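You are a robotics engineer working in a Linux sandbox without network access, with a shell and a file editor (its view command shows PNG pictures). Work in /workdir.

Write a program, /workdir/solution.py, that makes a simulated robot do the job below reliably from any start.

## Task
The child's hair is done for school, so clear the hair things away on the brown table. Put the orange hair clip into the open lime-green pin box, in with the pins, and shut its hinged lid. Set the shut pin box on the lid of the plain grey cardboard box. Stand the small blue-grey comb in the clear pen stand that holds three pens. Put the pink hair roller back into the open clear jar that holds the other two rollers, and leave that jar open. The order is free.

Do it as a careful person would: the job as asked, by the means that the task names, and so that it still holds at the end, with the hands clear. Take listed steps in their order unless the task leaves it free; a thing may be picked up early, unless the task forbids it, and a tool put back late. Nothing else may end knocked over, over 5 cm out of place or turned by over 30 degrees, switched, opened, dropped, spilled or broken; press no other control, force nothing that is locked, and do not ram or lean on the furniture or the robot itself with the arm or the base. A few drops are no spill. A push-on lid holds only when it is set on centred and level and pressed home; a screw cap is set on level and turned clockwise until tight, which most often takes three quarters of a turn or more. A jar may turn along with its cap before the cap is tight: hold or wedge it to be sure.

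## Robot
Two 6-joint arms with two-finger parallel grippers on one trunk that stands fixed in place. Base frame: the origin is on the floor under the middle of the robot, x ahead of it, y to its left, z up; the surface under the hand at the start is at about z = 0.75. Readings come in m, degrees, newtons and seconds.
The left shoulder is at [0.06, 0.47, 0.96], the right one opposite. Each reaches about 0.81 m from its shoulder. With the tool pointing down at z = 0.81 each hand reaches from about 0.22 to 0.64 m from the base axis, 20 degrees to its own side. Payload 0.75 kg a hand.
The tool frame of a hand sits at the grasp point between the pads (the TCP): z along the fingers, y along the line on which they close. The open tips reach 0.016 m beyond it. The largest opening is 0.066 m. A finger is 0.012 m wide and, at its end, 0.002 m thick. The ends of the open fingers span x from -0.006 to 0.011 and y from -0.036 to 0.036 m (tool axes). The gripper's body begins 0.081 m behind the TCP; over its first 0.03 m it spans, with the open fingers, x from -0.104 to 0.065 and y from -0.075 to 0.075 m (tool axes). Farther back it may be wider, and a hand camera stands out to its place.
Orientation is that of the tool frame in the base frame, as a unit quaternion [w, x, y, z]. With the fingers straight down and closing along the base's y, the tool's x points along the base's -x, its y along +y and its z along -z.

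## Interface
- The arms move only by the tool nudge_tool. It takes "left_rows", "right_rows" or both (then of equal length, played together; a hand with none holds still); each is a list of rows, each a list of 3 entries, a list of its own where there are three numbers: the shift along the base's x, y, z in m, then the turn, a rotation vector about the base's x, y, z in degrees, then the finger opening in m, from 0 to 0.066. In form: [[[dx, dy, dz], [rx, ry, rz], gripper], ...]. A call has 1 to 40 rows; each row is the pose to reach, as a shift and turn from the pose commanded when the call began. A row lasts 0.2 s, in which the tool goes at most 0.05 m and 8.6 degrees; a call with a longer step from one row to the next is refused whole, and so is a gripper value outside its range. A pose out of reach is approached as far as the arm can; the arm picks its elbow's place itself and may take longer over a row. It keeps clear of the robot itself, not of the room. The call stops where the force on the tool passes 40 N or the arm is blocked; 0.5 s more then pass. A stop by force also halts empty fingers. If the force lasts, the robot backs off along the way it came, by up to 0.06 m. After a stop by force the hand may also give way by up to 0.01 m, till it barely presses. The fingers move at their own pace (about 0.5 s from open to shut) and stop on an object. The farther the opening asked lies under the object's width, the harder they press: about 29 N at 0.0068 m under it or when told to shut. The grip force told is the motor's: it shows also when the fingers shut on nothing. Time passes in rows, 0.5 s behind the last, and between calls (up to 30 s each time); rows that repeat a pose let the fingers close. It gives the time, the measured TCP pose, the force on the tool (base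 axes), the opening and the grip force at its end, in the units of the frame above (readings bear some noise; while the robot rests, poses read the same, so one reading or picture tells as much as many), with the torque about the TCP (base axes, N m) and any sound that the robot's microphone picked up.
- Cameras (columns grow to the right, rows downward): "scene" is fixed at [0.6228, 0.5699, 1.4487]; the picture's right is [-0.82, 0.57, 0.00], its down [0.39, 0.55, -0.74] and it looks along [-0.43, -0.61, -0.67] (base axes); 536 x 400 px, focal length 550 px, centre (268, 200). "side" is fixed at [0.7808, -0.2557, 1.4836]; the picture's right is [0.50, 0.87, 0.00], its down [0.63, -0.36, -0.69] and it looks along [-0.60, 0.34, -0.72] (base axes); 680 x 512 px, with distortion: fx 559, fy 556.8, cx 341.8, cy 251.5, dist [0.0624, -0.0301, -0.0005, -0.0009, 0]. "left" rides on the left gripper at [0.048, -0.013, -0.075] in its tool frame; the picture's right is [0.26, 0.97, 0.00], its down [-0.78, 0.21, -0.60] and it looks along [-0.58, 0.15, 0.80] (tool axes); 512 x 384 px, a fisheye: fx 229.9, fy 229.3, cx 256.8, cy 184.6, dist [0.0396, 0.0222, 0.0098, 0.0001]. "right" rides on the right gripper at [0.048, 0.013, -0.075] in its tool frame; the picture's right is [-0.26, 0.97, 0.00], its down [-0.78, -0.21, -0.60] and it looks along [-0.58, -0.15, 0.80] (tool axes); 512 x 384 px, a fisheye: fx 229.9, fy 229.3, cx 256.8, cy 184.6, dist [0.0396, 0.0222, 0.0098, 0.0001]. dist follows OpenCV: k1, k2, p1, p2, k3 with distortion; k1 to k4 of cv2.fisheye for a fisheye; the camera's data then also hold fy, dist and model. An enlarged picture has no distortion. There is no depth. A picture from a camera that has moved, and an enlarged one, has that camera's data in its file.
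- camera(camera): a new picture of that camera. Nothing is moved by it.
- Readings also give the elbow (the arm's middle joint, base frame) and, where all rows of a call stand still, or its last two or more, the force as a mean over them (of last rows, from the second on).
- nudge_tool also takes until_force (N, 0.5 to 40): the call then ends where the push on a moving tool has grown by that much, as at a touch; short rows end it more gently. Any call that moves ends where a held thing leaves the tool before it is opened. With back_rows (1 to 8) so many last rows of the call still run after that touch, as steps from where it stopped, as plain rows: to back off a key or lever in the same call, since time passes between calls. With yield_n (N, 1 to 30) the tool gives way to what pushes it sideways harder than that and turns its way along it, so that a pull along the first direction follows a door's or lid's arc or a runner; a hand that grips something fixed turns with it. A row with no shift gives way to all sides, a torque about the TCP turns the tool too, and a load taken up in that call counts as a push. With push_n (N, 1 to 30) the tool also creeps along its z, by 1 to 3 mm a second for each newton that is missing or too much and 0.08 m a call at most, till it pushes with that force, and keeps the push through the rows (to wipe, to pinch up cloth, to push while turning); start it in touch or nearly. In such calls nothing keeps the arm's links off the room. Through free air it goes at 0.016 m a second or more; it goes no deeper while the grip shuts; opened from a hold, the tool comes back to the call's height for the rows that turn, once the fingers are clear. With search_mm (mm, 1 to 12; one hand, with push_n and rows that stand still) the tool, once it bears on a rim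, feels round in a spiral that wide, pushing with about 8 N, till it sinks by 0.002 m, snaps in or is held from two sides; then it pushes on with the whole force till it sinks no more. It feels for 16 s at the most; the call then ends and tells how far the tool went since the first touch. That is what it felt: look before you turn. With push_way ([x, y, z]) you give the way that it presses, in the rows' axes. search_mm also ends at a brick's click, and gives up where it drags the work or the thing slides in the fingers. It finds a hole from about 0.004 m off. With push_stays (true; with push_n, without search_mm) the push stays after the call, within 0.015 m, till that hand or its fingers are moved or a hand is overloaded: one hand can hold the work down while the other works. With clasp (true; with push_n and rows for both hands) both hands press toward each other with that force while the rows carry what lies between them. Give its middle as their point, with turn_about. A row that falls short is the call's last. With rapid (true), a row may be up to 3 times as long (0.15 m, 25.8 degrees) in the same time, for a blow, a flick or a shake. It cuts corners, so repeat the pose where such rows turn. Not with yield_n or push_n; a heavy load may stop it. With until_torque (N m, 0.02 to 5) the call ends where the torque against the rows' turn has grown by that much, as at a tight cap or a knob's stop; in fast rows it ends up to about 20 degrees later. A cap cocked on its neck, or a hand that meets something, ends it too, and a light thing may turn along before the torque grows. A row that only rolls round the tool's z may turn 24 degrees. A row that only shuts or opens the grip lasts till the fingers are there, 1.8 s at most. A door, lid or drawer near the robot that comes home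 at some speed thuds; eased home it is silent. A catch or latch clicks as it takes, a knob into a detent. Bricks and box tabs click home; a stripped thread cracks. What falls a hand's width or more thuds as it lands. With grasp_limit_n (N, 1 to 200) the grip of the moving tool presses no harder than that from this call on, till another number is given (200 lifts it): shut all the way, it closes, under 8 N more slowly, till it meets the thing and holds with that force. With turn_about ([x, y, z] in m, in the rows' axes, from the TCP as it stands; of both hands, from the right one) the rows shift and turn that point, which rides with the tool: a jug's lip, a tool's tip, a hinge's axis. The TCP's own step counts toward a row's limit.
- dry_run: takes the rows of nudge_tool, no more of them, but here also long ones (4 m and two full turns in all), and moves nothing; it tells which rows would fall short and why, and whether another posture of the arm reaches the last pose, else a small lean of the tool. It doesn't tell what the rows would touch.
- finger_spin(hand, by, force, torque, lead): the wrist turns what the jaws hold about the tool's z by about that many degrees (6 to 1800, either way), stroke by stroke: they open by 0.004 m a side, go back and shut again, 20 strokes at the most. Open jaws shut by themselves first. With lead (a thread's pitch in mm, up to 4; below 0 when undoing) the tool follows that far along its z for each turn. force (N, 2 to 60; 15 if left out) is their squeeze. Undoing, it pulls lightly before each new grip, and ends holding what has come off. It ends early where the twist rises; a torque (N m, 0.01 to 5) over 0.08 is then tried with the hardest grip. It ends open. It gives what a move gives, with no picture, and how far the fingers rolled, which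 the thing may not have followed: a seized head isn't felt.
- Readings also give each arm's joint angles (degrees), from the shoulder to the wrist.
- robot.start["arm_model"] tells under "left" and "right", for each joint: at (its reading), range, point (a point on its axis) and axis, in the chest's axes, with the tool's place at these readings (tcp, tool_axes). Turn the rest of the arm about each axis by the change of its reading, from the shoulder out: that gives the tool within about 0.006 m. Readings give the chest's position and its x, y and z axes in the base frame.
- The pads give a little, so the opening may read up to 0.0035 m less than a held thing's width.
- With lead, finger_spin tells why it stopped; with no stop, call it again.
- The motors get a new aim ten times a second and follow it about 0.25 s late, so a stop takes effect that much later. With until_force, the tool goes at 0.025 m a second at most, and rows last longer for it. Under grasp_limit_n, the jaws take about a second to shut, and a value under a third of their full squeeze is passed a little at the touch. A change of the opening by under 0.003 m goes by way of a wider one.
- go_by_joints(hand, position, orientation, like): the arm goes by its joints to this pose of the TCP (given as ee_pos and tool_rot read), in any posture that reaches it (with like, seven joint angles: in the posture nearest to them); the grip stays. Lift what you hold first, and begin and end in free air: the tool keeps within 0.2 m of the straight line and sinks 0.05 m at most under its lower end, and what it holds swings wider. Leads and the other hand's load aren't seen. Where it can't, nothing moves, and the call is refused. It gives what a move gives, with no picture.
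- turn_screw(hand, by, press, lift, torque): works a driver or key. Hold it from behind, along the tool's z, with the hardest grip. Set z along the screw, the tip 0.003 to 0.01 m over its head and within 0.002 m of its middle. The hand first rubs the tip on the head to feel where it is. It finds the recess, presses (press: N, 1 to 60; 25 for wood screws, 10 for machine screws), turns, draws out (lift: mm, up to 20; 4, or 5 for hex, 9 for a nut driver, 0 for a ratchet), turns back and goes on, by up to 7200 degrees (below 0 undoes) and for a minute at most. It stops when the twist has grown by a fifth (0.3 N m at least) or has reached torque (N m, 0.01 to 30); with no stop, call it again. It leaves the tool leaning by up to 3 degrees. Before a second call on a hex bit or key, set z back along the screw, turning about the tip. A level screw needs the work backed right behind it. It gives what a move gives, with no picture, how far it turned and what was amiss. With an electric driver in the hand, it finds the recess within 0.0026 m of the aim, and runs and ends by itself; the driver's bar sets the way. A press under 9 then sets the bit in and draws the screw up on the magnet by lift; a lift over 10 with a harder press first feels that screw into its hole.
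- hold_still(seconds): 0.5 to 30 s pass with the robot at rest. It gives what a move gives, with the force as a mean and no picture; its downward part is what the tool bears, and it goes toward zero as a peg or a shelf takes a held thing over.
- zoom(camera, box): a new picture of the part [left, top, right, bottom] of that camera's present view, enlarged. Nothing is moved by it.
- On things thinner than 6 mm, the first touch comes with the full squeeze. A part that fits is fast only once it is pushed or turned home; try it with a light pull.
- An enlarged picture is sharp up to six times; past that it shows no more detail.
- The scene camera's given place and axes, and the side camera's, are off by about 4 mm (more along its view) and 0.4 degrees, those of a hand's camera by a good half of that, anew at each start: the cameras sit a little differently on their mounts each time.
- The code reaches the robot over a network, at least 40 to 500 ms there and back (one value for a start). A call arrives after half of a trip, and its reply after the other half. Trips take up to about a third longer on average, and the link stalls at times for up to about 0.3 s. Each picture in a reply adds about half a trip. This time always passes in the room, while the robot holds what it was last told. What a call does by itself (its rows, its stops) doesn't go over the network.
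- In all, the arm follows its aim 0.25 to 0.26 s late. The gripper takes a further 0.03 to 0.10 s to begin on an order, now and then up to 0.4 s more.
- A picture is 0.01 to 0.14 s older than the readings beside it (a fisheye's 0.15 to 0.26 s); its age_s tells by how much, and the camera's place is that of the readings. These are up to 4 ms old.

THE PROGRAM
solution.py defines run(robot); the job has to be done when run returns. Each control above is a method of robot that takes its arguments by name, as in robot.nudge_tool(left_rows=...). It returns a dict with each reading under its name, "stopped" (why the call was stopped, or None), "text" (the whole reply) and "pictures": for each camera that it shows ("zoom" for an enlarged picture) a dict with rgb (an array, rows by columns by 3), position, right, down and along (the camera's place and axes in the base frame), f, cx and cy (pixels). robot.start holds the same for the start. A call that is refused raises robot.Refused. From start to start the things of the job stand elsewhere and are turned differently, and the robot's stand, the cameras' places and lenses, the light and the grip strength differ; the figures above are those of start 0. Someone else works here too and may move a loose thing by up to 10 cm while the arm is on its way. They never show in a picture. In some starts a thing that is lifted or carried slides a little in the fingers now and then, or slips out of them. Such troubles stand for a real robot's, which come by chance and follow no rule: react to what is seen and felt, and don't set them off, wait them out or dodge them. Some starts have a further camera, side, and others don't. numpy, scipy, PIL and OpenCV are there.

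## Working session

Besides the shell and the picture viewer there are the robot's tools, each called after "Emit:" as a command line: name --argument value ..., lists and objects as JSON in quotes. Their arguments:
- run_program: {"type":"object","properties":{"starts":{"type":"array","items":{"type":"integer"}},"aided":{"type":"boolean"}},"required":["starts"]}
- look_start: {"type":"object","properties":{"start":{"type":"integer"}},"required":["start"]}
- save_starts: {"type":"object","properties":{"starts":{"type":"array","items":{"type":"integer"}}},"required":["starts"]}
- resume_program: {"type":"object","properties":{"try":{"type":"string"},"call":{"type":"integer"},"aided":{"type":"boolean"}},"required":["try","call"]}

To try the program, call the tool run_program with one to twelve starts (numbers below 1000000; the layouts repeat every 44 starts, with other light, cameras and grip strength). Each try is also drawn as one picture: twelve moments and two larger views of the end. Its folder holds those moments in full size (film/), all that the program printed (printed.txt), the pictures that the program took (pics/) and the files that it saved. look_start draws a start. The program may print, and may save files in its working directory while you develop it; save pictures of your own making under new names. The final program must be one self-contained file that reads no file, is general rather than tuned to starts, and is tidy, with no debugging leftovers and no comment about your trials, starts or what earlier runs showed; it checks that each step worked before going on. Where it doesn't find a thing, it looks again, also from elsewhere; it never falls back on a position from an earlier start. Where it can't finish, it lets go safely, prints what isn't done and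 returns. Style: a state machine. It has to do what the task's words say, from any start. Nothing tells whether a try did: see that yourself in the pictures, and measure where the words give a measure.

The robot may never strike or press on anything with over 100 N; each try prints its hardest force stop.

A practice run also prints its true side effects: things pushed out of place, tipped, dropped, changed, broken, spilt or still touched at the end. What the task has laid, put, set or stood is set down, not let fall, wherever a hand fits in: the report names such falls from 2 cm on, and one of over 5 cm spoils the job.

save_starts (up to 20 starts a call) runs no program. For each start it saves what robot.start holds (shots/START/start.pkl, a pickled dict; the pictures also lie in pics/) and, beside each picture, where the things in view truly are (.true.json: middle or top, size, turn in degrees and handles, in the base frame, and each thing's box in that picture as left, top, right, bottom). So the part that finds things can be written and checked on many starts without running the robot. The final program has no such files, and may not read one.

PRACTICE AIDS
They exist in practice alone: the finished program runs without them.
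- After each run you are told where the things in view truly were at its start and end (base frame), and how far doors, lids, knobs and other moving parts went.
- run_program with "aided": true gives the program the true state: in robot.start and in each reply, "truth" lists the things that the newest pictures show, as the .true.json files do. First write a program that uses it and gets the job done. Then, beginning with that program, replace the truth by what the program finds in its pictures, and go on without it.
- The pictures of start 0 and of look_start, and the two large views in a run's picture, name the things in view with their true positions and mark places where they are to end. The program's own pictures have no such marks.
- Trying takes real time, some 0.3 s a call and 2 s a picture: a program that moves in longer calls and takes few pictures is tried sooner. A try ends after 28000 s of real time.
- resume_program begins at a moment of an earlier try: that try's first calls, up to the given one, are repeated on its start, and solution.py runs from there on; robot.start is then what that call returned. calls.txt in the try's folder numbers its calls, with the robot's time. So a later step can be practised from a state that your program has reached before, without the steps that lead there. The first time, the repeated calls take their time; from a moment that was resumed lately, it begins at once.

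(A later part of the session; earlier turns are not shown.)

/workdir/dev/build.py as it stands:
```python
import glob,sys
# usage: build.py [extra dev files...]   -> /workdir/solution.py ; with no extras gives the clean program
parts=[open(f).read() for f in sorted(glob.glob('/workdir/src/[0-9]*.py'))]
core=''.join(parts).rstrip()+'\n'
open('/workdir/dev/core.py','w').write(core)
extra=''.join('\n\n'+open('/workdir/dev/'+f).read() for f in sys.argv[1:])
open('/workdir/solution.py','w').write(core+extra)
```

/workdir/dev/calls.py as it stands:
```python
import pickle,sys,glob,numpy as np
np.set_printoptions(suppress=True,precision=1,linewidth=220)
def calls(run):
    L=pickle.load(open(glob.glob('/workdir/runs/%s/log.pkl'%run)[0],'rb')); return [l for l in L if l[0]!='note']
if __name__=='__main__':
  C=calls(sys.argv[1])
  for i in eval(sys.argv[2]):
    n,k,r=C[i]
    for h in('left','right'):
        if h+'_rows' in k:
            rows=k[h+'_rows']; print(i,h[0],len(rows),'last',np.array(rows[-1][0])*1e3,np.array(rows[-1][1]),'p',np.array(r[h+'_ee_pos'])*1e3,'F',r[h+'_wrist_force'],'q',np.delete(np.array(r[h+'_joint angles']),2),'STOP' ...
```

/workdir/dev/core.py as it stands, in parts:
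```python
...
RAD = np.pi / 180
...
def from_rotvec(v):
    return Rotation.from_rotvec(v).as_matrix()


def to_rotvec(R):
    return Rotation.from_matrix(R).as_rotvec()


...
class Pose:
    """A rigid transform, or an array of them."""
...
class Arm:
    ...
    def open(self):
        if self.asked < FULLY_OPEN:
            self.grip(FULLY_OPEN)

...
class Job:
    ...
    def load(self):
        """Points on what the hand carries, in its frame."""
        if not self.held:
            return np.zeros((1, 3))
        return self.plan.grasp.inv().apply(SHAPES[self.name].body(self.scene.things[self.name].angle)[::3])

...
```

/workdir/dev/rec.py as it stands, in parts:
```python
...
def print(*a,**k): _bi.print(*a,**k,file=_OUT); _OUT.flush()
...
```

Emit:
run_program --starts '[156,157,158,159,160,161,162,163]' --aided true

```text
start 156: the program ran to its end; ended at 550 s after 271 calls; force stops 0; side effects: none; picture: runs/054_start156/film.png
truly, at the start (base frame, m): orange hair clip middle [0.656, -0.175, 0.751], turned -142.0 degrees; pin box middle [0.606, -0.109, 0.76], turned 168.0 degrees; pin box lid middle [0.597, -0.148, 0.799], turned to 101.1 degrees (shut 0.0, open 115.0); gift box lid middle [0.636, 0.127, 0.811], turned -45.0 degrees; fine comb middle [0.319, 0.036, 0.751], turned -45.0 degrees; pen stand middle [0.417, 0.177, 0.788], turned -45.0 degrees; hair roller middle [0.449, -0.148, 0.78], turned 110.0 degrees; roller jar middle [0.495, 0.071, 0.794], turned -45.0 degrees; pen middle [0.408, 0.176, 0.812], turned -42.0 degrees; pen middle [0.431, 0.153, 0.811], turned -46.0 degrees; pen middle [0.416, 0.192, 0.808], turned -44.0 degrees; hair roller middle [0.48, 0.075, 0.784], turned -100.0 degrees; hair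 roller middle [0.506, 0.081, 0.784], turned -100.0 degrees; charging plug middle [0.48, 0.261, 0.753], turned -174.0 degrees; hair pin middle [0.603, -0.122, 0.755], turned 173.0 degrees; folded notice middle [0.339, 0.401, 0.765], its own corners [[0.305, 0.317, 0.75], [0.331, 0.32, 0.807], [0.314, 0.479, 0.807], [0.288, 0.476, 0.75]], 53% lying open
truly, at the end (base frame, m): orange hair clip middle [0.641, 0.125, 0.82], turned 164.0 degrees; pin box middle [0.64, 0.126, 0.823], turned 165.0 degrees; pin box lid middle [0.64, 0.127, 0.837], turned to -0.0 degrees (shut 0.0, open 115.0); gift box lid middle [0.637, 0.127, 0.811], turned -45.0 degrees; fine comb middle [0.41, 0.162, 0.801], turned -45.0 degrees; pen stand middle [0.417, 0.177, 0.788], turned -45.0 degrees; hair roller middle [0.5, 0.058, 0.784], turned 110.0 degrees; roller jar middle [0.496, 0.071, 0.794], turned -45.0 degrees; folded notice middle [0.339, 0.401, 0.765], its own corners [[0.305, 0.317, 0.75], [0.331, 0.32, 0.807], [0.314, 0.479, 0.807], [0.288, 0.476, 0.75]], 53% lying open; phone middle [0.455, 0.388, 0.754], turned -174.0 degrees; pen middle [0.416, 0.192, 0.808], turned -44.0 degrees; pen middle [0.409, 0.177, 0.813], turned -41.0 degrees; charging plug middle [0.48, 0.261, 0.753], turned -174.0 degrees; pen middle [0.431, 0.153, 0.811], turned -49.0 degrees
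truly, parts that move: pin box lid turns from 0 (shut) to 115 (open) degrees: 101.1 at the start, 0 to 104.8 on the way, -0 at the end; orange hair clip jaw turns from 0 (shut) to 26 (open) degrees: -0 at the start, -0 to -0 on the way, -0 at the end; right wardrobe door turns from 0 (shut) to 88 (open) degrees: 0 at the start, 0 to 0 on the way, 0 at the end

start 157: the program ran to its end; ended at 451 s after 226 calls; force stops 0; side effects: none; picture: runs/054_start157/film.png
truly, at the start (base frame, m): orange hair clip middle [0.617, -0.232, 0.751], turned 83.0 degrees; pin box middle [0.552, -0.139, 0.76], turned 26.0 degrees; pin box lid middle [0.534, -0.103, 0.799], turned to 101.1 degrees (shut 0.0, open 115.0); gift box lid middle [0.636, 0.127, 0.811], turned -45.0 degrees; fine comb middle [0.319, 0.036, 0.751], turned -45.0 degrees; pen stand middle [0.417, 0.177, 0.788], turned -45.0 degrees; hair roller middle [0.45, -0.018, 0.78], turned 105.0 degrees; roller jar middle [0.495, 0.071, 0.794], turned -45.0 degrees; pen middle [0.408, 0.176, 0.812], turned -42.0 degrees; pen middle [0.431, 0.153, 0.811], turned -46.0 degrees; pen middle [0.416, 0.192, 0.808], turned -44.0 degrees; hair roller middle [0.48, 0.075, 0.784], turned -100.0 degrees; hair roller middle [0.506, 0.081, 0.784], turned -100.0 degrees; hair pin middle [0.552, -0.139, 0.755], turned 26.0 degrees; hair pin middle [0.558, -0.152, 0.755], turned 22.0 degrees; charging plug middle [0.48, 0.261, 0.753], turned -174.0 degrees
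truly, at the end (base frame, m): orange hair clip middle [0.633, 0.123, 0.82], turned 27.0 degrees; pin box middle [0.637, 0.126, 0.823], turned -16.0 degrees; pin box lid middle [0.636, 0.125, 0.837], turned to -0.0 degrees (shut 0.0, open 115.0); gift box lid middle [0.637, 0.127, 0.811], turned -45.0 degrees; fine comb middle [0.41, 0.162, 0.801], turned -44.0 degrees; pen stand middle [0.417, 0.177, 0.788], turned -45.0 degrees; hair roller middle [0.5, 0.058, 0.784], turned 120.0 degrees; roller jar middle [0.495, 0.07, 0.794], turned -45.0 degrees; folded notice middle [0.339, 0.401, 0.765], its own corners [[0.305, 0.317, 0.75], [0.331, 0.32, 0.807], [0.314, 0.479, 0.807], [0.288, 0.476, 0.75]], 53% lying open; phone middle [0.455, 0.388, 0.754], turned -174.0 degrees; pen middle [0.416, 0.192, 0.808], turned -44.0 degrees; pen middle [0.409, 0.177, 0.813], turned -41.0 degrees; charging plug middle [0.48, 0.261, 0.753], turned -174.0 degrees; pen middle [0.431, 0.153, 0.811], turned -45.0 degrees; right wardrobe door middle [0.035, 0.846, 1.019], turned to 0.0 degrees (shut 0.0, open 88.0)
truly, parts that move: pin box lid turns from 0 (shut) to 115 (open) degrees: 101.1 at the start, 0 to 101.1 on the way, -0 at the end; right wardrobe door turns from 0 (shut) to 88 (open) degrees: 0 at the start, 0 to 0 on the way, 0 at the end; orange hair clip jaw turns from 0 (shut) to 26 (open) degrees: -0 at the start, -0 to -0 on the way, -0 at the end

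start 158: the program ran to its end; ended at 468 s after 221 calls; force stops 0; side effects: none; picture: runs/054_start158/film.png
truly, at the start (base frame, m): orange hair clip middle [0.539, -0.113, 0.751], turned 132.0 degrees; pin box middle [0.574, -0.046, 0.76], turned 78.0 degrees; pin box lid middle [0.535, -0.038, 0.799], turned to 101.1 degrees (shut 0.0, open 115.0); gift box lid middle [0.636, 0.127, 0.811], turned -45.0 degrees; fine comb middle [0.319, 0.036, 0.751], turned -45.0 degrees; pen stand middle [0.417, 0.177, 0.788], turned -45.0 degrees; hair roller middle [0.515, -0.001, 0.78], turned -5.0 degrees; roller jar middle [0.495, 0.071, 0.794], turned -45.0 degrees; pen middle [0.408, 0.176, 0.812], turned -42.0 degrees; pen middle [0.431, 0.153, 0.811], turned -46.0 degrees; pen middle [0.416, 0.192, 0.808], turned -44.0 degrees; hair roller middle [0.48, 0.075, 0.784], turned -100.0 degrees; hair roller middle [0.506, 0.081, 0.784], turned -100.0 degrees; charging plug middle [0.48, 0.261, 0.753], turned -174.0 degrees; folded notice middle [0.339, 0.401, 0.765], its own corners [[0.305, 0.317, 0.75], [0.331, 0.32, 0.807], [0.314, 0.479, 0.807], [0.288, 0.476, 0.75]], 53% lying open; orange hair clip jaw middle [0.537, -0.111, 0.758], turned to -0.0 degrees (shut 0.0, open 26.0)
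truly, at the end (base frame, m): orange hair clip middle [0.639, 0.125, 0.82], turned -164.0 degrees; pin box middle [0.637, 0.126, 0.823], turned 150.0 degrees; pin box lid middle [0.638, 0.127, 0.837], turned to -0.0 degrees (shut 0.0, open 115.0); gift box lid middle [0.637, 0.127, 0.811], turned -45.0 degrees; fine comb middle [0.41, 0.163, 0.801], turned -43.0 degrees; pen stand middle [0.417, 0.177, 0.788], turned -45.0 degrees; hair roller middle [0.501, 0.06, 0.784], turned -4.0 degrees; roller jar middle [0.496, 0.072, 0.794], turned -44.0 degrees; folded notice middle [0.339, 0.401, 0.765], its own corners [[0.305, 0.317, 0.75], [0.331, 0.32, 0.807], [0.314, 0.479, 0.807], [0.288, 0.476, 0.75]], 53% lying open; phone middle [0.455, 0.388, 0.754], turned -174.0 degrees; pen middle [0.416, 0.192, 0.808], turned -44.0 degrees; pen middle [0.409, 0.177, 0.813], turned -41.0 degrees; charging plug middle [0.48, 0.261, 0.753], turned -174.0 degrees; pen middle [0.431, 0.153, 0.811], turned -46.0 degrees
truly, parts that move: pin box lid turns from 0 (shut) to 115 (open) degrees: 101.1 at the start, 0 to 101.1 on the way, -0 at the end; orange hair clip jaw turns from 0 (shut) to 26 (open) degrees: -0 at the start, -0 to 0.4 on the way, -0 at the end

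start 159: the program ran to its end; ended at 425 s after 228 calls; force stops 0; side effects: none; picture: runs/054_start159/film.png
truly, at the start (base frame, m): orange hair clip middle [0.532, -0.163, 0.751], turned 131.0 degrees; pin box middle [0.515, -0.047, 0.76], turned 59.0 degrees; pin box lid middle [0.481, -0.027, 0.799], turned to 101.1 degrees (shut 0.0, open 115.0); gift box lid middle [0.601, 0.163, 0.811], turned -45.0 degrees; fine comb middle [0.284, 0.071, 0.751], turned -45.0 degrees; pen stand middle [0.382, 0.212, 0.788], turned -45.0 degrees; hair roller middle [0.445, 0.009, 0.78], turned 104.0 degrees; roller jar middle [0.46, 0.106, 0.794], turned -45.0 degrees; pen middle [0.373, 0.211, 0.812], turned -42.0 degrees; pen middle [0.396, 0.188, 0.811], turned -46.0 degrees; pen middle [0.381, 0.228, 0.808], turned -44.0 degrees; hair roller middle [0.445, 0.11, 0.784], turned -100.0 degrees; hair roller middle [0.471, 0.117, 0.784], turned -100.0 degrees; hair pin middle [0.503, -0.04, 0.755], turned 64.0 degrees; hair pin middle [0.515, -0.048, 0.755], turned 59.0 degrees; hair pin middle [0.527, -0.055, 0.755], turned 54.0 degrees
truly, at the end (base frame, m): orange hair clip middle [0.599, 0.159, 0.82], turned 168.0 degrees; pin box middle [0.6, 0.162, 0.823], turned 120.0 degrees; pin box lid middle [0.601, 0.162, 0.837], turned to -0.0 degrees (shut 0.0, open 115.0); gift box lid middle [0.601, 0.162, 0.811], turned -45.0 degrees; fine comb middle [0.374, 0.198, 0.801], turned -44.0 degrees; pen stand middle [0.382, 0.212, 0.788], turned -45.0 degrees; hair roller middle [0.462, 0.093, 0.784], turned 103.0 degrees; roller jar middle [0.459, 0.106, 0.794], turned -45.0 degrees; folded notice middle [0.304, 0.436, 0.765],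 its own corners [[0.27, 0.352, 0.75], [0.295, 0.355, 0.807], [0.279, 0.514, 0.807], [0.253, 0.511, 0.75]], 53% lying open; phone middle [0.419, 0.423, 0.754], turned -174.0 degrees; pen middle [0.381, 0.228, 0.808], turned -44.0 degrees; pen middle [0.373, 0.212, 0.813], turned -41.0 degrees; charging plug middle [0.445, 0.296, 0.753], turned -174.0 degrees; pen middle [0.396, 0.188, 0.812], turned -46.0 degrees
truly, parts that move: pin box lid turns from 0 (shut) to 115 (open) degrees: 101.1 at the start, 0 to 101.1 on the way, -0 at the end; orange hair clip jaw turns from 0 (shut) to 26 (open) degrees: -0 at the start, -0 to -0 on the way, -0 at the end; radio tuning knob turns from 0 (shut) to 270 (open) degrees: 0 at the start, 0 to 0 on the way, 0 at the end

start 160: the program ran to its end; ended at 618 s after 270 calls; force stops 0; side effects: none; picture: runs/054_start160/film.png
truly, at the start (base frame, m): orange hair clip middle [0.534, -0.105, 0.751], turned 51.0 degrees; pin box middle [0.425, -0.047, 0.76], turned -165.0 degrees; pin box lid middle [0.436, -0.085, 0.799], turned to 101.1 degrees (shut 0.0, open 115.0); gift box lid middle [0.566, 0.127, 0.811], turned -45.0 degrees; fine comb middle [0.248, 0.036, 0.751], turned -45.0 degrees; pen stand middle [0.346, 0.177, 0.788], turned -45.0 degrees; hair roller middle [0.51, -0.144, 0.78], turned -39.0 degrees; roller jar middle [0.424, 0.071, 0.794], turned -45.0 degrees; pen middle [0.337, 0.176, 0.812], turned -42.0 degrees; pen middle [0.36, 0.153, 0.811], turned -46.0 degrees; pen middle [0.345, 0.192, 0.808], turned -44.0 degrees; hair roller middle [0.409, 0.075, 0.784], turned -100.0 degrees; hair roller middle [0.435, 0.081, 0.784], turned -100.0 degrees; charging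 plug middle [0.409, 0.261, 0.753], turned -174.0 degrees; hair pin middle [0.429, -0.06, 0.755], turned -160.0 degrees; hair pin middle [0.425, -0.046, 0.755], turned -165.0 degrees
truly, at the end (base frame, m): orange hair clip middle [0.567, 0.125, 0.82], turned -30.0 degrees; pin box middle [0.567, 0.127, 0.823], turned -164.0 degrees; pin box lid middle [0.567, 0.127, 0.837], turned to -0.0 degrees (shut 0.0, open 115.0); gift box lid middle [0.566, 0.127, 0.811], turned -45.0 degrees; fine comb middle [0.339, 0.16, 0.801], turned -42.0 degrees; pen stand middle [0.345, 0.175, 0.788], turned -44.0 degrees; hair roller middle [0.427, 0.059, 0.784], turned 6.0 degrees; roller jar middle [0.424, 0.071, 0.794], turned -45.0 degrees; folded notice middle [0.269, 0.401, 0.765], its own corners [[0.234, 0.317, 0.75], [0.26, 0.32, 0.807], [0.244, 0.479, 0.807], [0.218, 0.476, 0.75]], 53% lying open; phone middle [0.384, 0.388, 0.754], turned -174.0 degrees; pen middle [0.344, 0.191, 0.808], turned -43.0 degrees; charging plug middle [0.409, 0.261, 0.753], turned -174.0 degrees; pen middle [0.337, 0.175, 0.813], turned -39.0 degrees; pen middle [0.36, 0.151, 0.811], turned -44.0 degrees; trinket box lid middle [0.692, 0.5, 0.904], turned to -0.0 degrees (shut 0.0, open 105.0); trinket box middle [0.693, 0.5, 0.877], turned 9.0 degrees
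truly, parts that move: pin box lid turns from 0 (shut) to 115 (open) degrees: 101.1 at the start, -0 to 101.1 on the way, -0 at the end; card wallet flap turns from 0 (shut) to 170 (open) degrees: -0 at the start, -0 to -0 on the way, -0 at the end; sticker booklet cover turns from 0 (shut) to 180 (open) degrees: -0 at the start, -0 to -0 on the way, -0 at the end; orange hair clip jaw turns from 0 (shut) to 26 (open) degrees: -0 at the start, -0 to -0 on the way, -0 at the end; radio tuning knob turns from 0 (shut) to 270 (open) degrees: 0 at the start, 0 to 0 on the way, 0 at the end; trinket box lid turns from 0 (shut) to 105 (open) degrees: -0 at the start, -0 to -0 on the way, -0 at the end

start 161: the program ran to its end; ended at 403 s after 206 calls; force stops 0; side effects: none; picture: runs/054_start161/film.png
truly, at the start (base frame, m): orange hair clip middle [0.481, -0.134, 0.751], turned -78.0 degrees; pin box middle [0.441, -0.073, 0.76], turned -27.0 degrees; pin box lid middle [0.459, -0.038, 0.799], turned to 101.1 degrees (shut 0.0, open 115.0); gift box lid middle [0.601, 0.163, 0.811], turned -45.0 degrees; fine comb middle [0.284, 0.071, 0.751], turned -45.0 degrees; pen stand middle [0.382, 0.212, 0.788], turned -45.0 degrees; hair roller middle [0.496, 0.021, 0.78], turned 55.0 degrees; roller jar middle [0.46, 0.106, 0.794], turned -45.0 degrees; pen middle [0.396, 0.188, 0.811], turned -46.0 degrees; pen middle [0.373, 0.211, 0.812], turned -42.0 degrees; pen middle [0.381, 0.228, 0.808], turned -44.0 degrees; hair roller middle [0.445, 0.11, 0.784], turned -100.0 degrees; hair roller middle [0.471, 0.117, 0.784], turned -100.0 degrees; hair pin middle [0.435, -0.086, 0.755], turned -32.0 degrees; hair pin middle [0.441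, -0.074, 0.755], turned -27.0 degrees; hair pin middle [0.448, -0.061, 0.755], turned -22.0 degrees
truly, at the end (base frame, m): orange hair clip middle [0.606, 0.163, 0.82], turned -32.0 degrees; pin box middle [0.604, 0.164, 0.823], turned 14.0 degrees; pin box lid middle [0.604, 0.163, 0.837], turned to -0.0 degrees (shut 0.0, open 115.0); gift box lid middle [0.601, 0.163, 0.811], turned -45.0 degrees; fine comb middle [0.375, 0.198, 0.801], turned -44.0 degrees; pen stand middle [0.382, 0.212, 0.788], turned -45.0 degrees; hair roller middle [0.464, 0.095, 0.784], turned 55.0 degrees; roller jar middle [0.459, 0.106, 0.794], turned -44.0 degrees; folded notice middle [0.304, 0.436, 0.765], its own corners [[0.27, 0.352, 0.75], [0.295, 0.355, 0.807], [0.279, 0.514, 0.807], [0.253, 0.511, 0.75]], 53% lying open; phone middle [0.419, 0.423, 0.754], turned -174.0 degrees; pen middle [0.381, 0.228, 0.808], turned -44.0 degrees; pen middle [0.373, 0.212, 0.813], turned -41.0 degrees; charging plug middle [0.445, 0.296, 0.753], turned -174.0 degrees; pen middle [0.396, 0.188, 0.811], turned -46.0 degrees; radio tuning knob middle [0.662, 0.443, 0.777], turned to 0.0 degrees (shut 0.0, open 270.0)
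truly, parts that move: pin box lid turns from 0 (shut) to 115 (open) degrees: 101.1 at the start, 0 to 101.1 on the way, -0 at the end; orange hair clip jaw turns from 0 (shut) to 26 (open) degrees: -0 at the start, -0 to -0 on the way, -0 at the end; radio tuning knob turns from 0 (shut) to 270 (open) degrees: 0 at the start, 0 to 0 on the way, 0 at the end

start 162: the program ran to its end; ended at 834 s after 366 calls; force stops 0; side effects: hair pin tipped; picture: runs/054_start162/film.png
truly, at the start (base frame, m): orange hair clip middle [0.514, -0.185, 0.751], turned -101.0 degrees; pin box middle [0.578, -0.092, 0.76], turned 131.0 degrees; pin box lid middle [0.548, -0.117, 0.799], turned to 101.1 degrees (shut 0.0, open 115.0); gift box lid middle [0.566, 0.127, 0.811], turned -45.0 degrees; fine comb middle [0.248, 0.036, 0.751], turned -45.0 degrees; pen stand middle [0.346, 0.177, 0.788], turned -45.0 degrees; hair roller middle [0.521, -0.06, 0.78], turned -30.0 degrees; roller jar middle [0.424, 0.071, 0.794], turned -45.0 degrees; pen middle [0.337, 0.176, 0.812], turned -42.0 degrees; pen middle [0.36, 0.153, 0.811], turned -46.0 degrees; pen middle [0.345, 0.192, 0.808], turned -44.0 degrees; orange hair clip jaw middle [0.514, -0.187, 0.758], turned to -0.0 degrees (shut 0.0, open 26.0); hair roller middle [0.409, 0.075, 0.784], turned -100.0 degrees; hair roller middle [0.435, 0.081, 0.784], turned -100.0 degrees; hair pin middle [0.567, -0.1, 0.755], turned 136.0 degrees; hair pin middle [0.578, -0.091, 0.755], turned 131.0 degrees
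truly, at the end (base frame, m): orange hair clip middle [0.574, 0.132, 0.818], turned -14.0 degrees; pin box middle [0.569, 0.127, 0.823], turned -149.0 degrees; pin box lid middle [0.569, 0.127, 0.838], turned to 2.1 degrees (shut 0.0, open 115.0); gift box lid middle [0.566, 0.127, 0.811], turned -45.0 degrees; fine comb middle [0.339, 0.162, 0.801], turned -44.0 degrees; pen stand middle [0.346, 0.177, 0.788], turned -45.0 degrees; hair roller middle [0.427, 0.057, 0.784], turned -1.0 degrees; roller jar middle [0.424, 0.071, 0.794], turned -45.0 degrees; folded notice middle [0.269, 0.401, 0.765], its own corners [[0.234, 0.317, 0.75], [0.26, 0.32, 0.807], [0.244, 0.479, 0.807], [0.218, 0.476, 0.75]], 53% lying open; phone middle [0.384, 0.388, 0.754], turned -174.0 degrees; pen middle [0.345, 0.192, 0.808], turned -44.0 degrees; charging plug middle [0.409, 0.261, 0.753], turned -174.0 degrees; pen middle [0.338, 0.177, 0.813], turned -41.0 degrees; pen middle [0.361, 0.153, 0.812], turned -45.0 degrees; radio tuning knob middle [0.627, 0.407, 0.777], turned to 0.0 degrees (shut 0.0, open 270.0); trinket box lid middle [0.692, 0.5, 0.904], turned to -0.0 degrees (shut 0.0, open 105.0)
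truly, parts that move: pin box lid turns from 0 (shut) to 115 (open) degrees: 101.1 at the start, 2.1 to 105.6 on the way, 2.1 at the end; orange hair clip jaw turns from 0 (shut) to 26 (open) degrees: -0 at the start, -0 to -0 on the way, -0 at the end; trinket box lid turns from 0 (shut) to 105 (open) degrees: -0 at the start, -0 to -0 on the way, -0 at the end; radio tuning knob turns from 0 (shut) to 270 (open) degrees: 0 at the start, 0 to 0 on the way, 0 at the end; card wallet flap turns from 0 (shut) to 170 (open) degrees: -0 at the start, -0 to -0 on the way, -0 at the end

start 163: the program ran to its end; ended at 525 s after 272 calls; force stops 0; side effects: none; picture: runs/054_start163/film.png
truly, at the start (base frame, m): orange hair clip middle [0.569, -0.183, 0.751], turned -113.0 degrees; pin box middle [0.51, -0.067, 0.76], turned 68.0 degrees; pin box lid middle [0.474, -0.052, 0.799], turned to 101.1 degrees (shut 0.0, open 115.0); gift box lid middle [0.601, 0.163, 0.811], turned -45.0 degrees; fine comb middle [0.284, 0.071, 0.751], turned -45.0 degrees; pen stand middle [0.382, 0.212, 0.788], turned -45.0 degrees; hair roller middle [0.41, 0.017, 0.78], turned 160.0 degrees; roller jar middle [0.46, 0.106, 0.794], turned -45.0 degrees; pen middle [0.373, 0.211, 0.812], turned -42.0 degrees; pen middle [0.396, 0.188, 0.811], turned -46.0 degrees; pen middle [0.381, 0.228, 0.808], turned -44.0 degrees; hair pin middle [0.498, -0.062, 0.755], turned 73.0 degrees; hair pin middle [0.511, -0.068, 0.755], turned 68.0 degrees; hair pin middle [0.524, -0.073, 0.755], turned 63.0 degrees; hair roller middle [0.445, 0.11, 0.784], turned -100.0 degrees; orange hair clip jaw middle [0.568, -0.186, 0.758], turned to -0.0 degrees (shut 0.0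, open 26.0)
truly, at the end (base frame, m): orange hair clip middle [0.605, 0.156, 0.82], turned -18.0 degrees; pin box middle [0.603, 0.162, 0.823], turned 119.0 degrees; pin box lid middle [0.603, 0.162, 0.837], turned to -0.0 degrees (shut 0.0, open 115.0); gift box lid middle [0.601, 0.162, 0.811], turned -45.0 degrees; fine comb middle [0.375, 0.198, 0.801], turned -43.0 degrees; pen stand middle [0.382, 0.212, 0.788], turned -45.0 degrees; hair roller middle [0.464, 0.092, 0.784], turned 175.0 degrees; roller jar middle [0.46, 0.106, 0.794], turned -45.0 degrees; folded notice middle [0.304, 0.436, 0.765], its own corners [[0.27, 0.352, 0.75], [0.295, 0.355, 0.807], [0.279, 0.514, 0.807], [0.253, 0.511, 0.75]], 53% lying open; phone middle [0.419, 0.423, 0.754], turned -174.0 degrees; pen middle [0.381, 0.228, 0.808], turned -44.0 degrees; pen middle [0.373, 0.212, 0.813], turned -40.0 degrees; charging plug middle [0.445, 0.296, 0.753], turned -174.0 degrees; pen middle [0.396, 0.188, 0.811], turned -46.0 degrees
truly, parts that move: pin box lid turns from 0 (shut) to 115 (open) degrees: 101.1 at the start, -0 to 101.1 on the way, -0 at the end; orange hair clip jaw turns from 0 (shut) to 26 (open) degrees: -0 at the start, -0 to -0 on the way, -0 at the end; radio tuning knob turns from 0 (shut) to 270 (open) degrees: 0 at the start, 0 to 0 on the way, 0 at the end
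```

```bash
cd /workdir/dev; python3 rep.py 54
```

```text
##### 054_start156
  roller> r8.4 | roller>jar l5.3 | comb>stand l3.1 | pin box> r8.6
      lowered #165 err [ 3.3 2.8 -0.7] 1.1°
  clip>pin r4.9 | pin box>lid r0.5
      >> #218-219 orange hair clip [0. 6. 0.] yaw 178.0 178.0 tilt 0
      >> #218-219 pin box [0. 6. 0.] yaw 180.0 180.0 tilt 0
      follow pin box #228 [0.6 7.7] -0.1° q0.45 lid -1.3
  pin box>grey l4.9
      lowered #261 err [ 3.3 -1.4 -0.2] 1.2°
      real 460 s, cpu 65 s, calls 272 looks 12F 114F 196
##### 054_start157
  roller>jar l5.2 | comb>stand l3.0 | clip>pin r2.9
      hold #116 SLID 11.2 q 0.40 0.44 0.54 [-2.2 -0.9 11.2] 13.3°
  pin box>lid r1.0 | pin box> r8.9 | pin box>grey l4.8
      real 380 s, cpu 46 s, calls 227 looks 11F 67 75F
##### 054_start158
  roller>jar l7.5 | comb>stand l2.9 | clip>pin r8.3 | pin box>lid r0.9 | pin box> r9.9 | pin box>grey l5.9
      real 389 s, cpu 54 s, calls 222 looks 11F 32 43 76F 195 201F 203
##### 054_start159
  roller>jar l5.2 | comb>stand l3.0 | clip>pin r3.7 | pin box>lid r0.4 | pin box> r8.6 | pin box>grey l5.1
      real 353 s, cpu 47 s, calls 229 looks 11F 77 170
##### 054_start160
  roller> r9.1 | roller>jar l5.2 | comb>stand l3.3
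      hold #120 SLID 28.2 q 0.23 0.46 0.39 [-1.6 -0.3 4. ] 2.1°
  clip>pin r3.7 | pin box>lid r0.4 | pin box> r8.8 | pin box>grey l4.7
      real 474 s, cpu 61 s, calls 271 looks 102 106 117 213 243
##### 054_start161
  roller>jar l5.3 | comb>stand l2.9 | clip>pin r2.6
      >> #101-102 orange hair clip [52. 0. 0.] yaw -78.0 -86.0 tilt 0
      >> #102-103 orange hair clip [7. 0. 0.] yaw -86.0 -89.0 tilt 0
      follow clip #103 [15.7 0.3] -2.0° q0.62
      >> #103-104 orange hair clip [11. 0. 0.] yaw -89.0 -92.0 tilt 0
  clip>pin r2.6
      follow clip #107 [53.3 -0.5] -13.8° q0.61
  clip>pin r3.0 | pin box>lid l2.9 | pin box>grey l4.9
      lowered #196 err [3.2 0.3 0.7] 0.9°
      real 354 s, cpu 49 s, calls 207 looks 11F 179F
##### 054_start162
  roller> r8.7
      lowered #37 err [-2.8 0.5 0.5] 0.3°
      >> #38-39 hair roller [-6. 0. 1.] yaw -30.0 -30.0 tilt 3
      hold #42 SLID 21.2 q 0.02 0.04 0.31 [-1.2 -4.3 -7.7] -4.8°
      lowered #48 err [-0.9 2.5 6.5] 0.7°
      follow roller #58 [-10.1 -0.2] 0.0° q0.53
  roller>jar l5.3 | comb>stand l3.0 | pin box> r9.1 | clip>pin r2.5 | pin box>lid r0.8
      follow pin box #230 [ 7.4 10.8] 0.0° q0.44 lid 2.1
  pin box>lid r0.2
      follow pin box #254 [3.5 2.6] 0.0° q0.49 lid 2.1
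  pin box>lid r0.2
      follow pin box #278 [4.4 2.2] 1.0° q0.48 lid 2.8
  pin box>grey l4.6
      Trouble: the pin box has slipped
      !! stopped 300 stopped in row 1 (left hand): the held thing left the tool; the commanded p e68
      pin box (434,-63) 151° q0.44 | grey box (566,129) 45° q0.52 | jar (425,72) 0° q0.41 | stand (348,177) 45° q0.38
  pin box>grey l4.6
      lowered #334 err [-0.8 2. -3.8] 0.3°
      lowered #355 err [ 3. -1.3 -0.5] 0.9°
      real 608 s, cpu 79 s, calls 367 looks 
##### 054_start163
  roller>jar l5.2 | comb>stand l3.1 | clip>pin r2.8
      lowered #116 err [ 3. -0.5 -1.1] 0.7°
      >> #117-118 orange hair clip [ 6. -2. 0.] yaw -113.0 -112.0 tilt 4
  pin box>lid r0.4 | pin box> r8.6 | pin box>grey l4.9
      !! stopped 211 stopped in row 6 (left hand): the held thing left the tool; the commanded p e70
      Trouble: the left arm stopped: stopped in row 6 (left hand): the held thing left the tool; the commanded pose is now the measured one
      pin box (384,2) 90° q0.44 | grey box (599,162) 45° q0.49 | jar (458,105) 0° q0.46 | stand (381,211) 45° q0.43
  pin box>grey l4.9
      real 419 s, cpu 54 s, calls 273 looks 11F 79 223F
```

```bash
cd /workdir/dev; cat pins.py; python3 pins.py 054_start162; grep -n -A26 "plan clip pin box" /workdir/runs/054_start162/out.txt | head -60
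```

```text
from calls import *
for run in sys.argv[1:]:
    C=calls(run); last=None; print(run)
    for i,(n,k,r) in enumerate(C):
        T=r.get('truth') or []; b=[t for t in T if t['name']=='pin box']; P=[t for t in T if t['name']=='hair pin']
        if b and len(P)==3:
            b=b[0]; a=np.radians(b['yaw']); R=np.array([[np.cos(a),np.sin(a),0],[-np.sin(a),np.cos(a),0],[0,0,1]])
            now=np.array(sorted([[*(R@(np.array(p['centre'])-b['centre'])*1e3),p['tilt']] for p in P],key=lambda x:x[1]))
            if last is None or np.abs(now-last).max()>3: print(' ',i,now.round().astype(int).tolist(),'box tilt',b['tilt']); last=now
054_start162
  7 [[0, -15, -5, 0], [1, -1, -5, 0], [1, 14, -5, 0]] box tilt 0
  154 [[-2, -14, -5, 0], [-1, 0, -5, 0], [-2, 13, -5, 0]] box tilt 0
  156 [[15, 12, 2, 29], [23, 24, 2, 36], [20, 24, 7, 142]] box tilt 15
  157 [[15, 12, 2, 28], [21, 24, 8, 142], [23, 24, 2, 36]] box tilt 14
  160 [[15, 12, 2, 27], [20, 24, 9, 137], [23, 24, 3, 35]] box tilt 9
  161 [[15, 12, 3, 26], [20, 23, 10, 133], [23, 24, 5, 34]] box tilt 6
  162 [[15, 11, 5, 25], [20, 21, 13, 128], [24, 23, 8, 34]] box tilt 1
  164 [[15, 11, 5, 25], [20, 21, 13, 128], [13, 23, 4, 24]] box tilt 0
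  199 [[15, 12, 5, 26], [20, 21, 13, 127], [5, 23, -5, 0]] box tilt 0
  216 [[15, 9, 5, 26], [20, 18, 14, 119], [4, 22, -5, 0]] box tilt 0
  217 [[5, -2, 2, 20], [14, 2, 4, 25], [5, 23, -5, 0]] box tilt 0
  218 [[0, -7, 2, 9], [12, 1, 10, 1], [5, 23, -5, 0]] box tilt 0
  298 [[-9, -8, 2, 40], [13, 1, 10, 1], [1, 17, -5, 0]] box tilt 0
  335 [[-11, -9, -4, 90], [12, 1, 11, 1], [0, 17, -5, 0]] box tilt 0
59:  plan clip pin box -> None right 9.1 (609,-103,13) tilt 21 az 41 cam up => (453,-83,13) tilt 21 az 60 cam up
60-== pick pin box call 135
61-  follow pin box #139  [0.4 0.1] 0.3° q0.46 lid 101.4
62-  follow pin box #143  [-0.3  0.4] -0.6° q0.35 lid 91.8
63-  lowered #150 err [0.  0.5 0.4] 0.4°
64-  grip #152 2.2 z 13.2 15.6 
65-== deliver pin box call 154
66-  hold #155  2.2 q 0.22 0.22 0.22 [-0.5 -0.2  0.8] -0.5°
67-  placing None (453,-83,14) tilt 21 az 59 cam up 3.4s
68-  hold #158  2.0 q 0.13 0.18 0.19 [ 1.1 -0.5  4.3] 4.8°
69-  touch #162 True z 14.5 F 9.3
70-  lowered #162 err [1.6 1.6 0.8] 0.6°
71-== verify pin box call 166
72-  follow pin box #172  [-0.5 -1.4] -0.5° q0.48 lid 105.5
73-== choose pin box call 172
74-  plan clip clip -> pin box right 2.5 (515,-183,1) tilt 5 az -100 cam up => (421,-81,13) tilt 5 az -75 cam up
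75-== pick clip call 172
76-  follow clip #175  [-0.2 -0.7] -0.7° q0.71 
77-  follow clip #179  [-0.3 -0. ] 0.8° q0.67 
78-  touch #185 True z 1.1 F 10.3
79-  lowered #185 err [ 1.5  0.2 -0.3] 0.4°
80-  grip #188 11.4 z 1.1 16.8 
81-== deliver clip call 190
82-  hold #191  11.4 q 0.59 0.65 0.66 [-0.7 -0.6  5.1] 6.6°
83-  placing pin box (421,-81,13) tilt 5 az -72 cam up rel [ 0.  0. 12.] 0.0s
84-  hold #194  11.4 q 0.61 0.66 0.64 [ 1.   0.3 -1.7] 1.9°
85-  confirm pin box True [0.1 0.4] q0.45
```

```bash
cd /workdir/dev; python3 - <<'E'
from calls import *
C=calls('054_start162')
for i in range(146,168):
    n,k,r=C[i]; h='left' if 'left_rows' in k else 'right' if 'right_rows' in k else None
    T=r.get('truth') or []; b=[t for t in T if t['name']=='pin box']
    print(i,n[:3],*([len(k[h+'_rows']),np.array(r[h+'_ee_pos'])*1e3,'op %.1f sq %.1f'%(r[h+'_opening']*1e3,r[h+'_grip_force']),np.array(r[h+'_wrist_force']).round(),'e%.0f'%r[h+'_joint angles'][3]] if h else []),*[(np.array(t['centre'])*1e3,t['yaw'],t['tilt']) for t in b],r.get('heard') or '')
rows=C[156][1]['right_rows']
print(np.array([np.r_[np.array(r[0])*1e3,r[1]] for r in rows]))
E
python3 vw.py 054_start162 153:0.12 155:0.12 158:0.12 169:0.12
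```

```text
146 nud 2 [ 601.7 -114.6  789.8] op 17.8 sq 0.0 [-16. -10.   4.] e40 (array([578., -92., 760.]), 131.0, 0) 
147 nud 1 [ 602.7 -112.5  791.7] op 17.8 sq 0.0 [-2. -1. -7.] e39 (array([578., -92., 760.]), 131.0, 0) 
148 nud 2 [ 601.8 -113.5  791.3] op 17.8 sq 0.0 [23. 14. -5.] e40 (array([578., -92., 760.]), 131.0, 0) 
149 nud 3 [ 598.8 -113.8  773.3] op 17.8 sq 0.0 [-3. -1.  4.] e40 (array([578., -92., 760.]), 131.0, 0) 
150 nud 1 [ 601.2 -112.4  772.9] op 17.8 sq 0.1 [-8. -6.  3.] e40 (array([578., -92., 760.]), 131.0, 0) 
151 nud 3 [ 601.6 -111.6  772.9] op 2.8 sq 3.0 [-17. -11.   4.] e40 (array([577., -91., 760.]), 130.0, 0) 
152 nud 3 [ 601.9 -111.7  772.9] op 2.2 sq 15.6 [-16. -11.   4.] e40 (array([577., -91., 760.]), 130.0, 0) 
153 cam (array([577., -91., 760.]), 130.0, 0) 
154 nud 6 [ 602.8 -111.6  804.5] op 2.2 sq 16.3 [ 5.  5. -8.] e39 (array([578., -90., 792.]), 130.0, 0) 
155 cam (array([578., -91., 792.]), 130.0, 0) 
156 nud 24 [446.5 -96.7 816. ] op 2.0 sq 16.9 [15. 13. -6.] e86 (array([419., -81., 799.]), 150.0, 15) 
157 nud 3 [446.9 -96.6 799.5] op 2.0 sq 16.8 [-9. -9.  4.] e86 (array([420., -82., 782.]), 150.0, 14) 
158 cam (array([420., -82., 782.]), 150.0, 14) 
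159 nud 3 [445.  -96.2 785.5] op 2.0 sq 16.3 [2. 2. 6.] e87 (array([418., -82., 768.]), 150.0, 14) 
160 nud 2 [446.9 -94.2 780.4] op 2.1 sq 16.8 [-10.  -8.   6.] e87 (array([420., -80., 765.]), 149.0, 9) 
161 nud 1 [448.  -93.  777.4] op 2.1 sq 16.5 [3. 4. 9.] e87 (array([421., -79., 763.]), 149.0, 6) 
162 nud 1 [447.6 -93.8 773.8] op 2.1 sq 16.9 [4. 5. 9.] e87 (array([420., -81., 760.]), 150.0, 1) 
163 nud 1 [447.3 -94.1 773. ] op 1.8 sq 16.6 [-5. -3.  9.] e87 (array([420., -82., 760.]), 150.0, 0) 
164 nud 3 [446.7 -96.2 768. ] op 12.0 sq 0.1 [-1.  0.  4.] e87 (array([420., -82., 760.]), 150.0, 0) 
165 nud 4 [450.2 -96.8 782.1] op 12.0 sq 0.1 [-2. -3. -8.] e86 (array([420., -82., 760.]), 150.0, 0) 
166 nud 2 [450.6 -96.2 800.8] op 12.0 sq 0.0 [-3. -2. -8.] e86 (array([420., -82., 760.]), 150.0, 0) 
167 nud 28 [409.6 -83.6 921.1] op 12.0 sq 0.1 [-16. -18.  -6.] e59 (array([420., -82., 760.]), 150.0, 0) 
[[  -0.6   -1.3    0.2   -0.1   -0.1   -0.1]
 [  -1.1   -1.6   11.5   -0.    -0.2   -0.1]
 [  -1.8   -2.    22.8    0.1   -0.4   -0.1]
 [  -2.6   -2.6   34.1    0.2   -0.6   -0.1]
 [  -3.6   -3.2   45.3    0.3   -0.8   -0.1]
 [  -9.7   -7.2    0.8   -1.4    1.9   -0.1]
 [ -11.3   -8.3   -9.6   -1.5    2.    -0.1]
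 [ -13.2   -9.6  -20.    -1.6    2.2   -0.1]
 [ -15.3  -11.1  -30.4   -1.7    2.3   -0.2]
 [ -17.7  -12.7  -40.6   -1.8    2.5   -0.2]
 [ -17.7  -12.7  -40.6   -1.8    2.5   -0.2]
 [ -24.3   -3.1  -10.2   -0.3    0.5    2. ]
 [ -36.4    1.6   -8.9   -0.3    0.6    4. ]
 [ -48.9    5.8   -7.8   -0.3    0.7    5.9]
 [ -61.8    9.3   -6.8   -0.3    0.9    7.8]
 [ -74.9   12.1   -5.9   -0.3    1.     9.7]
 [ -88.5   14.3   -5.1   -0.3    1.    11.5]
 [-102.2   15.8   -4.4   -0.3    1.1   13.3]
 [-116.3   16.6   -3.9   -0.3    1.2   15.1]
 [-130.5   16.8   -3.4   -0.4    1.2   16.8]
 [-144.9   16.3   -3.2   -0.4    1.2   18.6]
 [-159.5   15.1   -3.    -0.5    1.3   20.3]
 [-159.5   15.1   -3.    -0.5    1.3   20.3]
 [-159.5   15.1   -3.    -0.5    1.3   20.3]]
```

View /workdir/v/a.png

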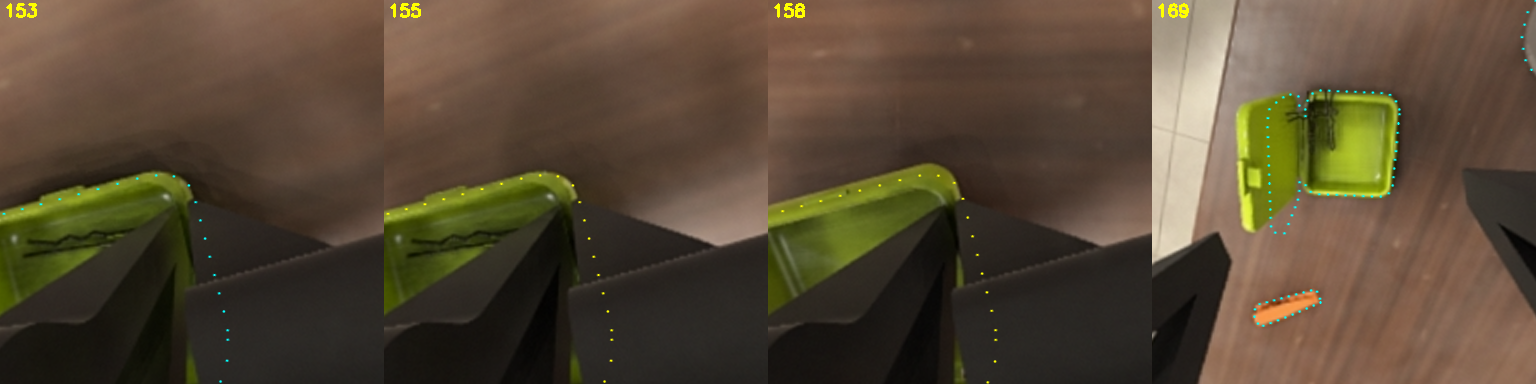

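```bash
cd /workdir/dev; cat > x_res.py <<'E'

def run(robot):
    import pickle
    L=[l for l in pickle.load(open('/workdir/runs/054_start162/log.pkl','rb')) if l[0]!='note']
    rows=L[156][1]['right_rows']
    P=[Pose(r[0],from_rotvec(np.array(r[1])*RAD)) for r in rows]
    base=Pose(); a=0
    def show(r):
        T=r['truth']
        print(np.array(r['right_ee_pos'])*1e3,np.array(r['right_wrist_force']),r['right_opening'],[(np.array(t['centre'])*1e3,t['tilt']) for t in T if t['name'] in('pin box','hair pin')],r['stopped'])
    for b in CUTS:
        part=[[(p.p-base.p).tolist(),(to_rotvec(p.R@base.R.T)/RAD).tolist(),0.0] for p in P[a:b]]
        show(robot.nudge_tool(right_rows=part)); base=P[b-1]; a=b
CUTS=[5,11,14,24]
E
python3 build.py x_trace.py x_res.py rec.py; grep -n "^155\|^156\|^ *155\|^ *156" /workdir/runs/054_start162/calls.txt | cut -c1-150
```

```text
155:155 346.1 s camera
156:156 356.2 s nudge_tool
```

Emit:
resume_program --try "054_start162" --call 155 --aided true

```text
start 162: the program ran to its end; ended at 355 s after 4 calls; force stops 0; side effects: hair pin tipped; pin box is still touched; picture: runs/055_start162/film.png
truly, at the start (base frame, m): orange hair clip middle [0.514, -0.185, 0.751], turned -101.0 degrees; pin box middle [0.578, -0.092, 0.76], turned 131.0 degrees; pin box lid middle [0.548, -0.117, 0.799], turned to 101.1 degrees (shut 0.0, open 115.0); gift box lid middle [0.566, 0.127, 0.811], turned -45.0 degrees; fine comb middle [0.248, 0.036, 0.751], turned -45.0 degrees; pen stand middle [0.346, 0.177, 0.788], turned -45.0 degrees; hair roller middle [0.521, -0.06, 0.78], turned -30.0 degrees; roller jar middle [0.424, 0.071, 0.794], turned -45.0 degrees; pen middle [0.337, 0.176, 0.812], turned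 -42.0 degrees; pen middle [0.36, 0.153, 0.811], turned -46.0 degrees; pen middle [0.345, 0.192, 0.808], turned -44.0 degrees; orange hair clip jaw middle [0.514, -0.187, 0.758], turned to -0.0 degrees (shut 0.0, open 26.0); hair roller middle [0.409, 0.075, 0.784], turned -100.0 degrees; hair roller middle [0.435, 0.081, 0.784], turned -100.0 degrees; hair pin middle [0.567, -0.1, 0.755], turned 136.0 degrees; hair pin middle [0.578, -0.091, 0.755], turned 131.0 degrees
truly, at the end (base frame, m): orange hair clip middle [0.514, -0.185, 0.751], turned -101.0 degrees; pin box middle [0.421, -0.084, 0.798], turned 150.0 degrees; pin box lid middle [0.396, -0.126, 0.827], turned to 105.5 degrees (shut 0.0, open 115.0); gift box lid middle [0.566, 0.127, 0.811], turned -45.0 degrees; fine comb middle [0.339, 0.162, 0.801], turned -44.0 degrees; pen stand middle [0.346, 0.177, 0.788], turned -45.0 degrees; hair roller middle [0.427, 0.057, 0.784], turned -1.0 degrees; roller jar middle [0.424, 0.071, 0.794], turned -45.0 degrees; hair pin middle [0.43, -0.092, 0.793], turned -79.0 degrees; hair pin middle [0.405, -0.092, 0.799], turned 158.0 degrees; hair pin middle [0.403, -0.083, 0.801], turned 160.0 degrees; orange hair clip jaw middle [0.514, -0.187, 0.758], turned to -0.0 degrees (shut 0.0, open 26.0); hair roller middle [0.409, 0.075, 0.784], turned -99.0 degrees; hair roller middle [0.435, 0.082, 0.784], turned -99.0 degrees; gift box middle [0.566, 0.127, 0.779], turned -45.0 degrees; folded notice middle [0.269, 0.401, 0.765], its own corners [[0.234, 0.317, 0.75], [0.26, 0.32, 0.807], [0.244, 0.479, 0.807], [0.218, 0.476, 0.75]], 53% lying open
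truly, parts that move: pin box lid turns from 0 (shut) to 115 (open) degrees: 101.1 at the start, 101.1 to 105.5 on the way, 105.5 at the end; orange hair clip jaw turns from 0 (shut) to 26 (open) degrees: -0 at the start, -0 to -0 on the way, -0 at the end; trinket box lid turns from 0 (shut) to 105 (open) degrees: -0 at the start, -0 to -0 on the way, -0 at the end; radio tuning knob turns from 0 (shut) to 270 (open) degrees: 0 at the start, 0 to 0 on the way, 0 at the end; card wallet flap turns from 0 (shut) to 170 (open) degrees: -0 at the start, -0 to -0 on the way, -0 at the end
```

```bash
cd /workdir/runs; cat 055*/out.txt | sed 's/array//g'
```

```text
[ 601.1 -113.6  851.3] [13.1  8.8 -5.8] 0.0022 [(([577., -92., 838.]), 1), (([578., -92., 833.]), 1), (([588., -83., 834.]), 1), (([ 567., -101.,  833.]), 1)] None
   >> #1-2 pin box [-10.  -8. -55.] yaw 131.0 130.0 tilt 1
[ 591.  -121.2  796.8] [7.3 4.2 4.4] 0.0022 [(([ 567., -100.,  783.]), 1), (([ 568., -100.,  778.]), 1), (([579., -91., 779.]), 1), (([ 557., -109.,  778.]), 1)] None
   >> #2-3 pin box [-36.  11.   9.] yaw 130.0 136.0 tilt 0
[ 556.6 -108.9  804.8] [20.8 14.3 -6.9] 0.0022 [(([531., -89., 792.]), 0), (([532., -89., 787.]), 0), (([542., -79., 787.]), 0), (([522., -99., 787.]), 0)] None
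   >> #3-4 pin box [-110.    5.    6.] yaw 136.0 150.0 tilt 12
[448.2 -98.9 815.1] [14.5 12.7 -5.3] 0.002 [(([421., -84., 798.]), 12), (([430., -92., 793.]), 168), (([405., -92., 799.]), 24), (([403., -83., 801.]), 28)] None
real 7 s, cpu 0 s, calls 5
```

```bash
cd /workdir/dev; sed -i 's/^CUTS=.*/CUTS=[5,11,14,15,16,17,18,19,20,21,22,24]/' x_res.py; python3 build.py x_trace.py x_res.py rec.py
```

```text
(no output)
```

Emit:
resume_program --try "054_start162" --call 155 --aided true

```text
start 162: the program ran to its end; ended at 362 s after 12 calls; force stops 0; side effects: pin box is still touched; picture: runs/056_start162/film.png
truly, at the start (base frame, m): orange hair clip middle [0.514, -0.185, 0.751], turned -101.0 degrees; pin box middle [0.578, -0.092, 0.76], turned 131.0 degrees; pin box lid middle [0.548, -0.117, 0.799], turned to 101.1 degrees (shut 0.0, open 115.0); gift box lid middle [0.566, 0.127, 0.811], turned -45.0 degrees; fine comb middle [0.248, 0.036, 0.751], turned -45.0 degrees; pen stand middle [0.346, 0.177, 0.788], turned -45.0 degrees; hair roller middle [0.521, -0.06, 0.78], turned -30.0 degrees; roller jar middle [0.424, 0.071, 0.794], turned -45.0 degrees; pen middle [0.337, 0.176, 0.812], turned -42.0 degrees; pen middle [0.36, 0.153, 0.811], turned -46.0 degrees; pen middle [0.345, 0.192, 0.808], turned -44.0 degrees; orange hair clip jaw middle [0.514, -0.187, 0.758], turned to -0.0 degrees (shut 0.0, open 26.0); hair roller middle [0.409, 0.075, 0.784], turned -100.0 degrees; hair roller middle [0.435, 0.081, 0.784], turned -100.0 degrees; hair pin middle [0.567, -0.1, 0.755], turned 136.0 degrees; hair pin middle [0.578, -0.091, 0.755], turned 131.0 degrees
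truly, at the end (base frame, m): orange hair clip middle [0.514, -0.185, 0.751], turned -101.0 degrees; pin box middle [0.42, -0.083, 0.801], turned 150.0 degrees; pin box lid middle [0.395, -0.124, 0.832], turned to 105.5 degrees (shut 0.0, open 115.0); gift box lid middle [0.566, 0.127, 0.811], turned -45.0 degrees; fine comb middle [0.339, 0.162, 0.801], turned -44.0 degrees; pen stand middle [0.346, 0.177, 0.788], turned -45.0 degrees; hair roller middle [0.427, 0.057, 0.784], turned -1.0 degrees; roller jar middle [0.424, 0.071, 0.794], turned -45.0 degrees; hair pin middle [0.405, -0.084, 0.804], turned 150.0 degrees; hair pin middle [0.392, -0.085, 0.807], turned -127.0 degrees; hair pin middle [0.381, -0.086, 0.808], turned 131.0 degrees; orange hair clip jaw middle [0.514, -0.187, 0.758], turned to -0.0 degrees (shut 0.0, open 26.0); hair roller middle [0.409, 0.075, 0.784], turned -99.0 degrees; hair roller middle [0.435, 0.082, 0.784], turned -99.0 degrees; gift box middle [0.566, 0.127, 0.779], turned -45.0 degrees; pen middle [0.361, 0.153, 0.812], turned -45.0 degrees
truly, parts that move: pin box lid turns from 0 (shut) to 115 (open) degrees: 101.1 at the start, 101.1 to 105.5 on the way, 105.5 at the end; orange hair clip jaw turns from 0 (shut) to 26 (open) degrees: -0 at the start, -0 to -0 on the way, -0 at the end
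```

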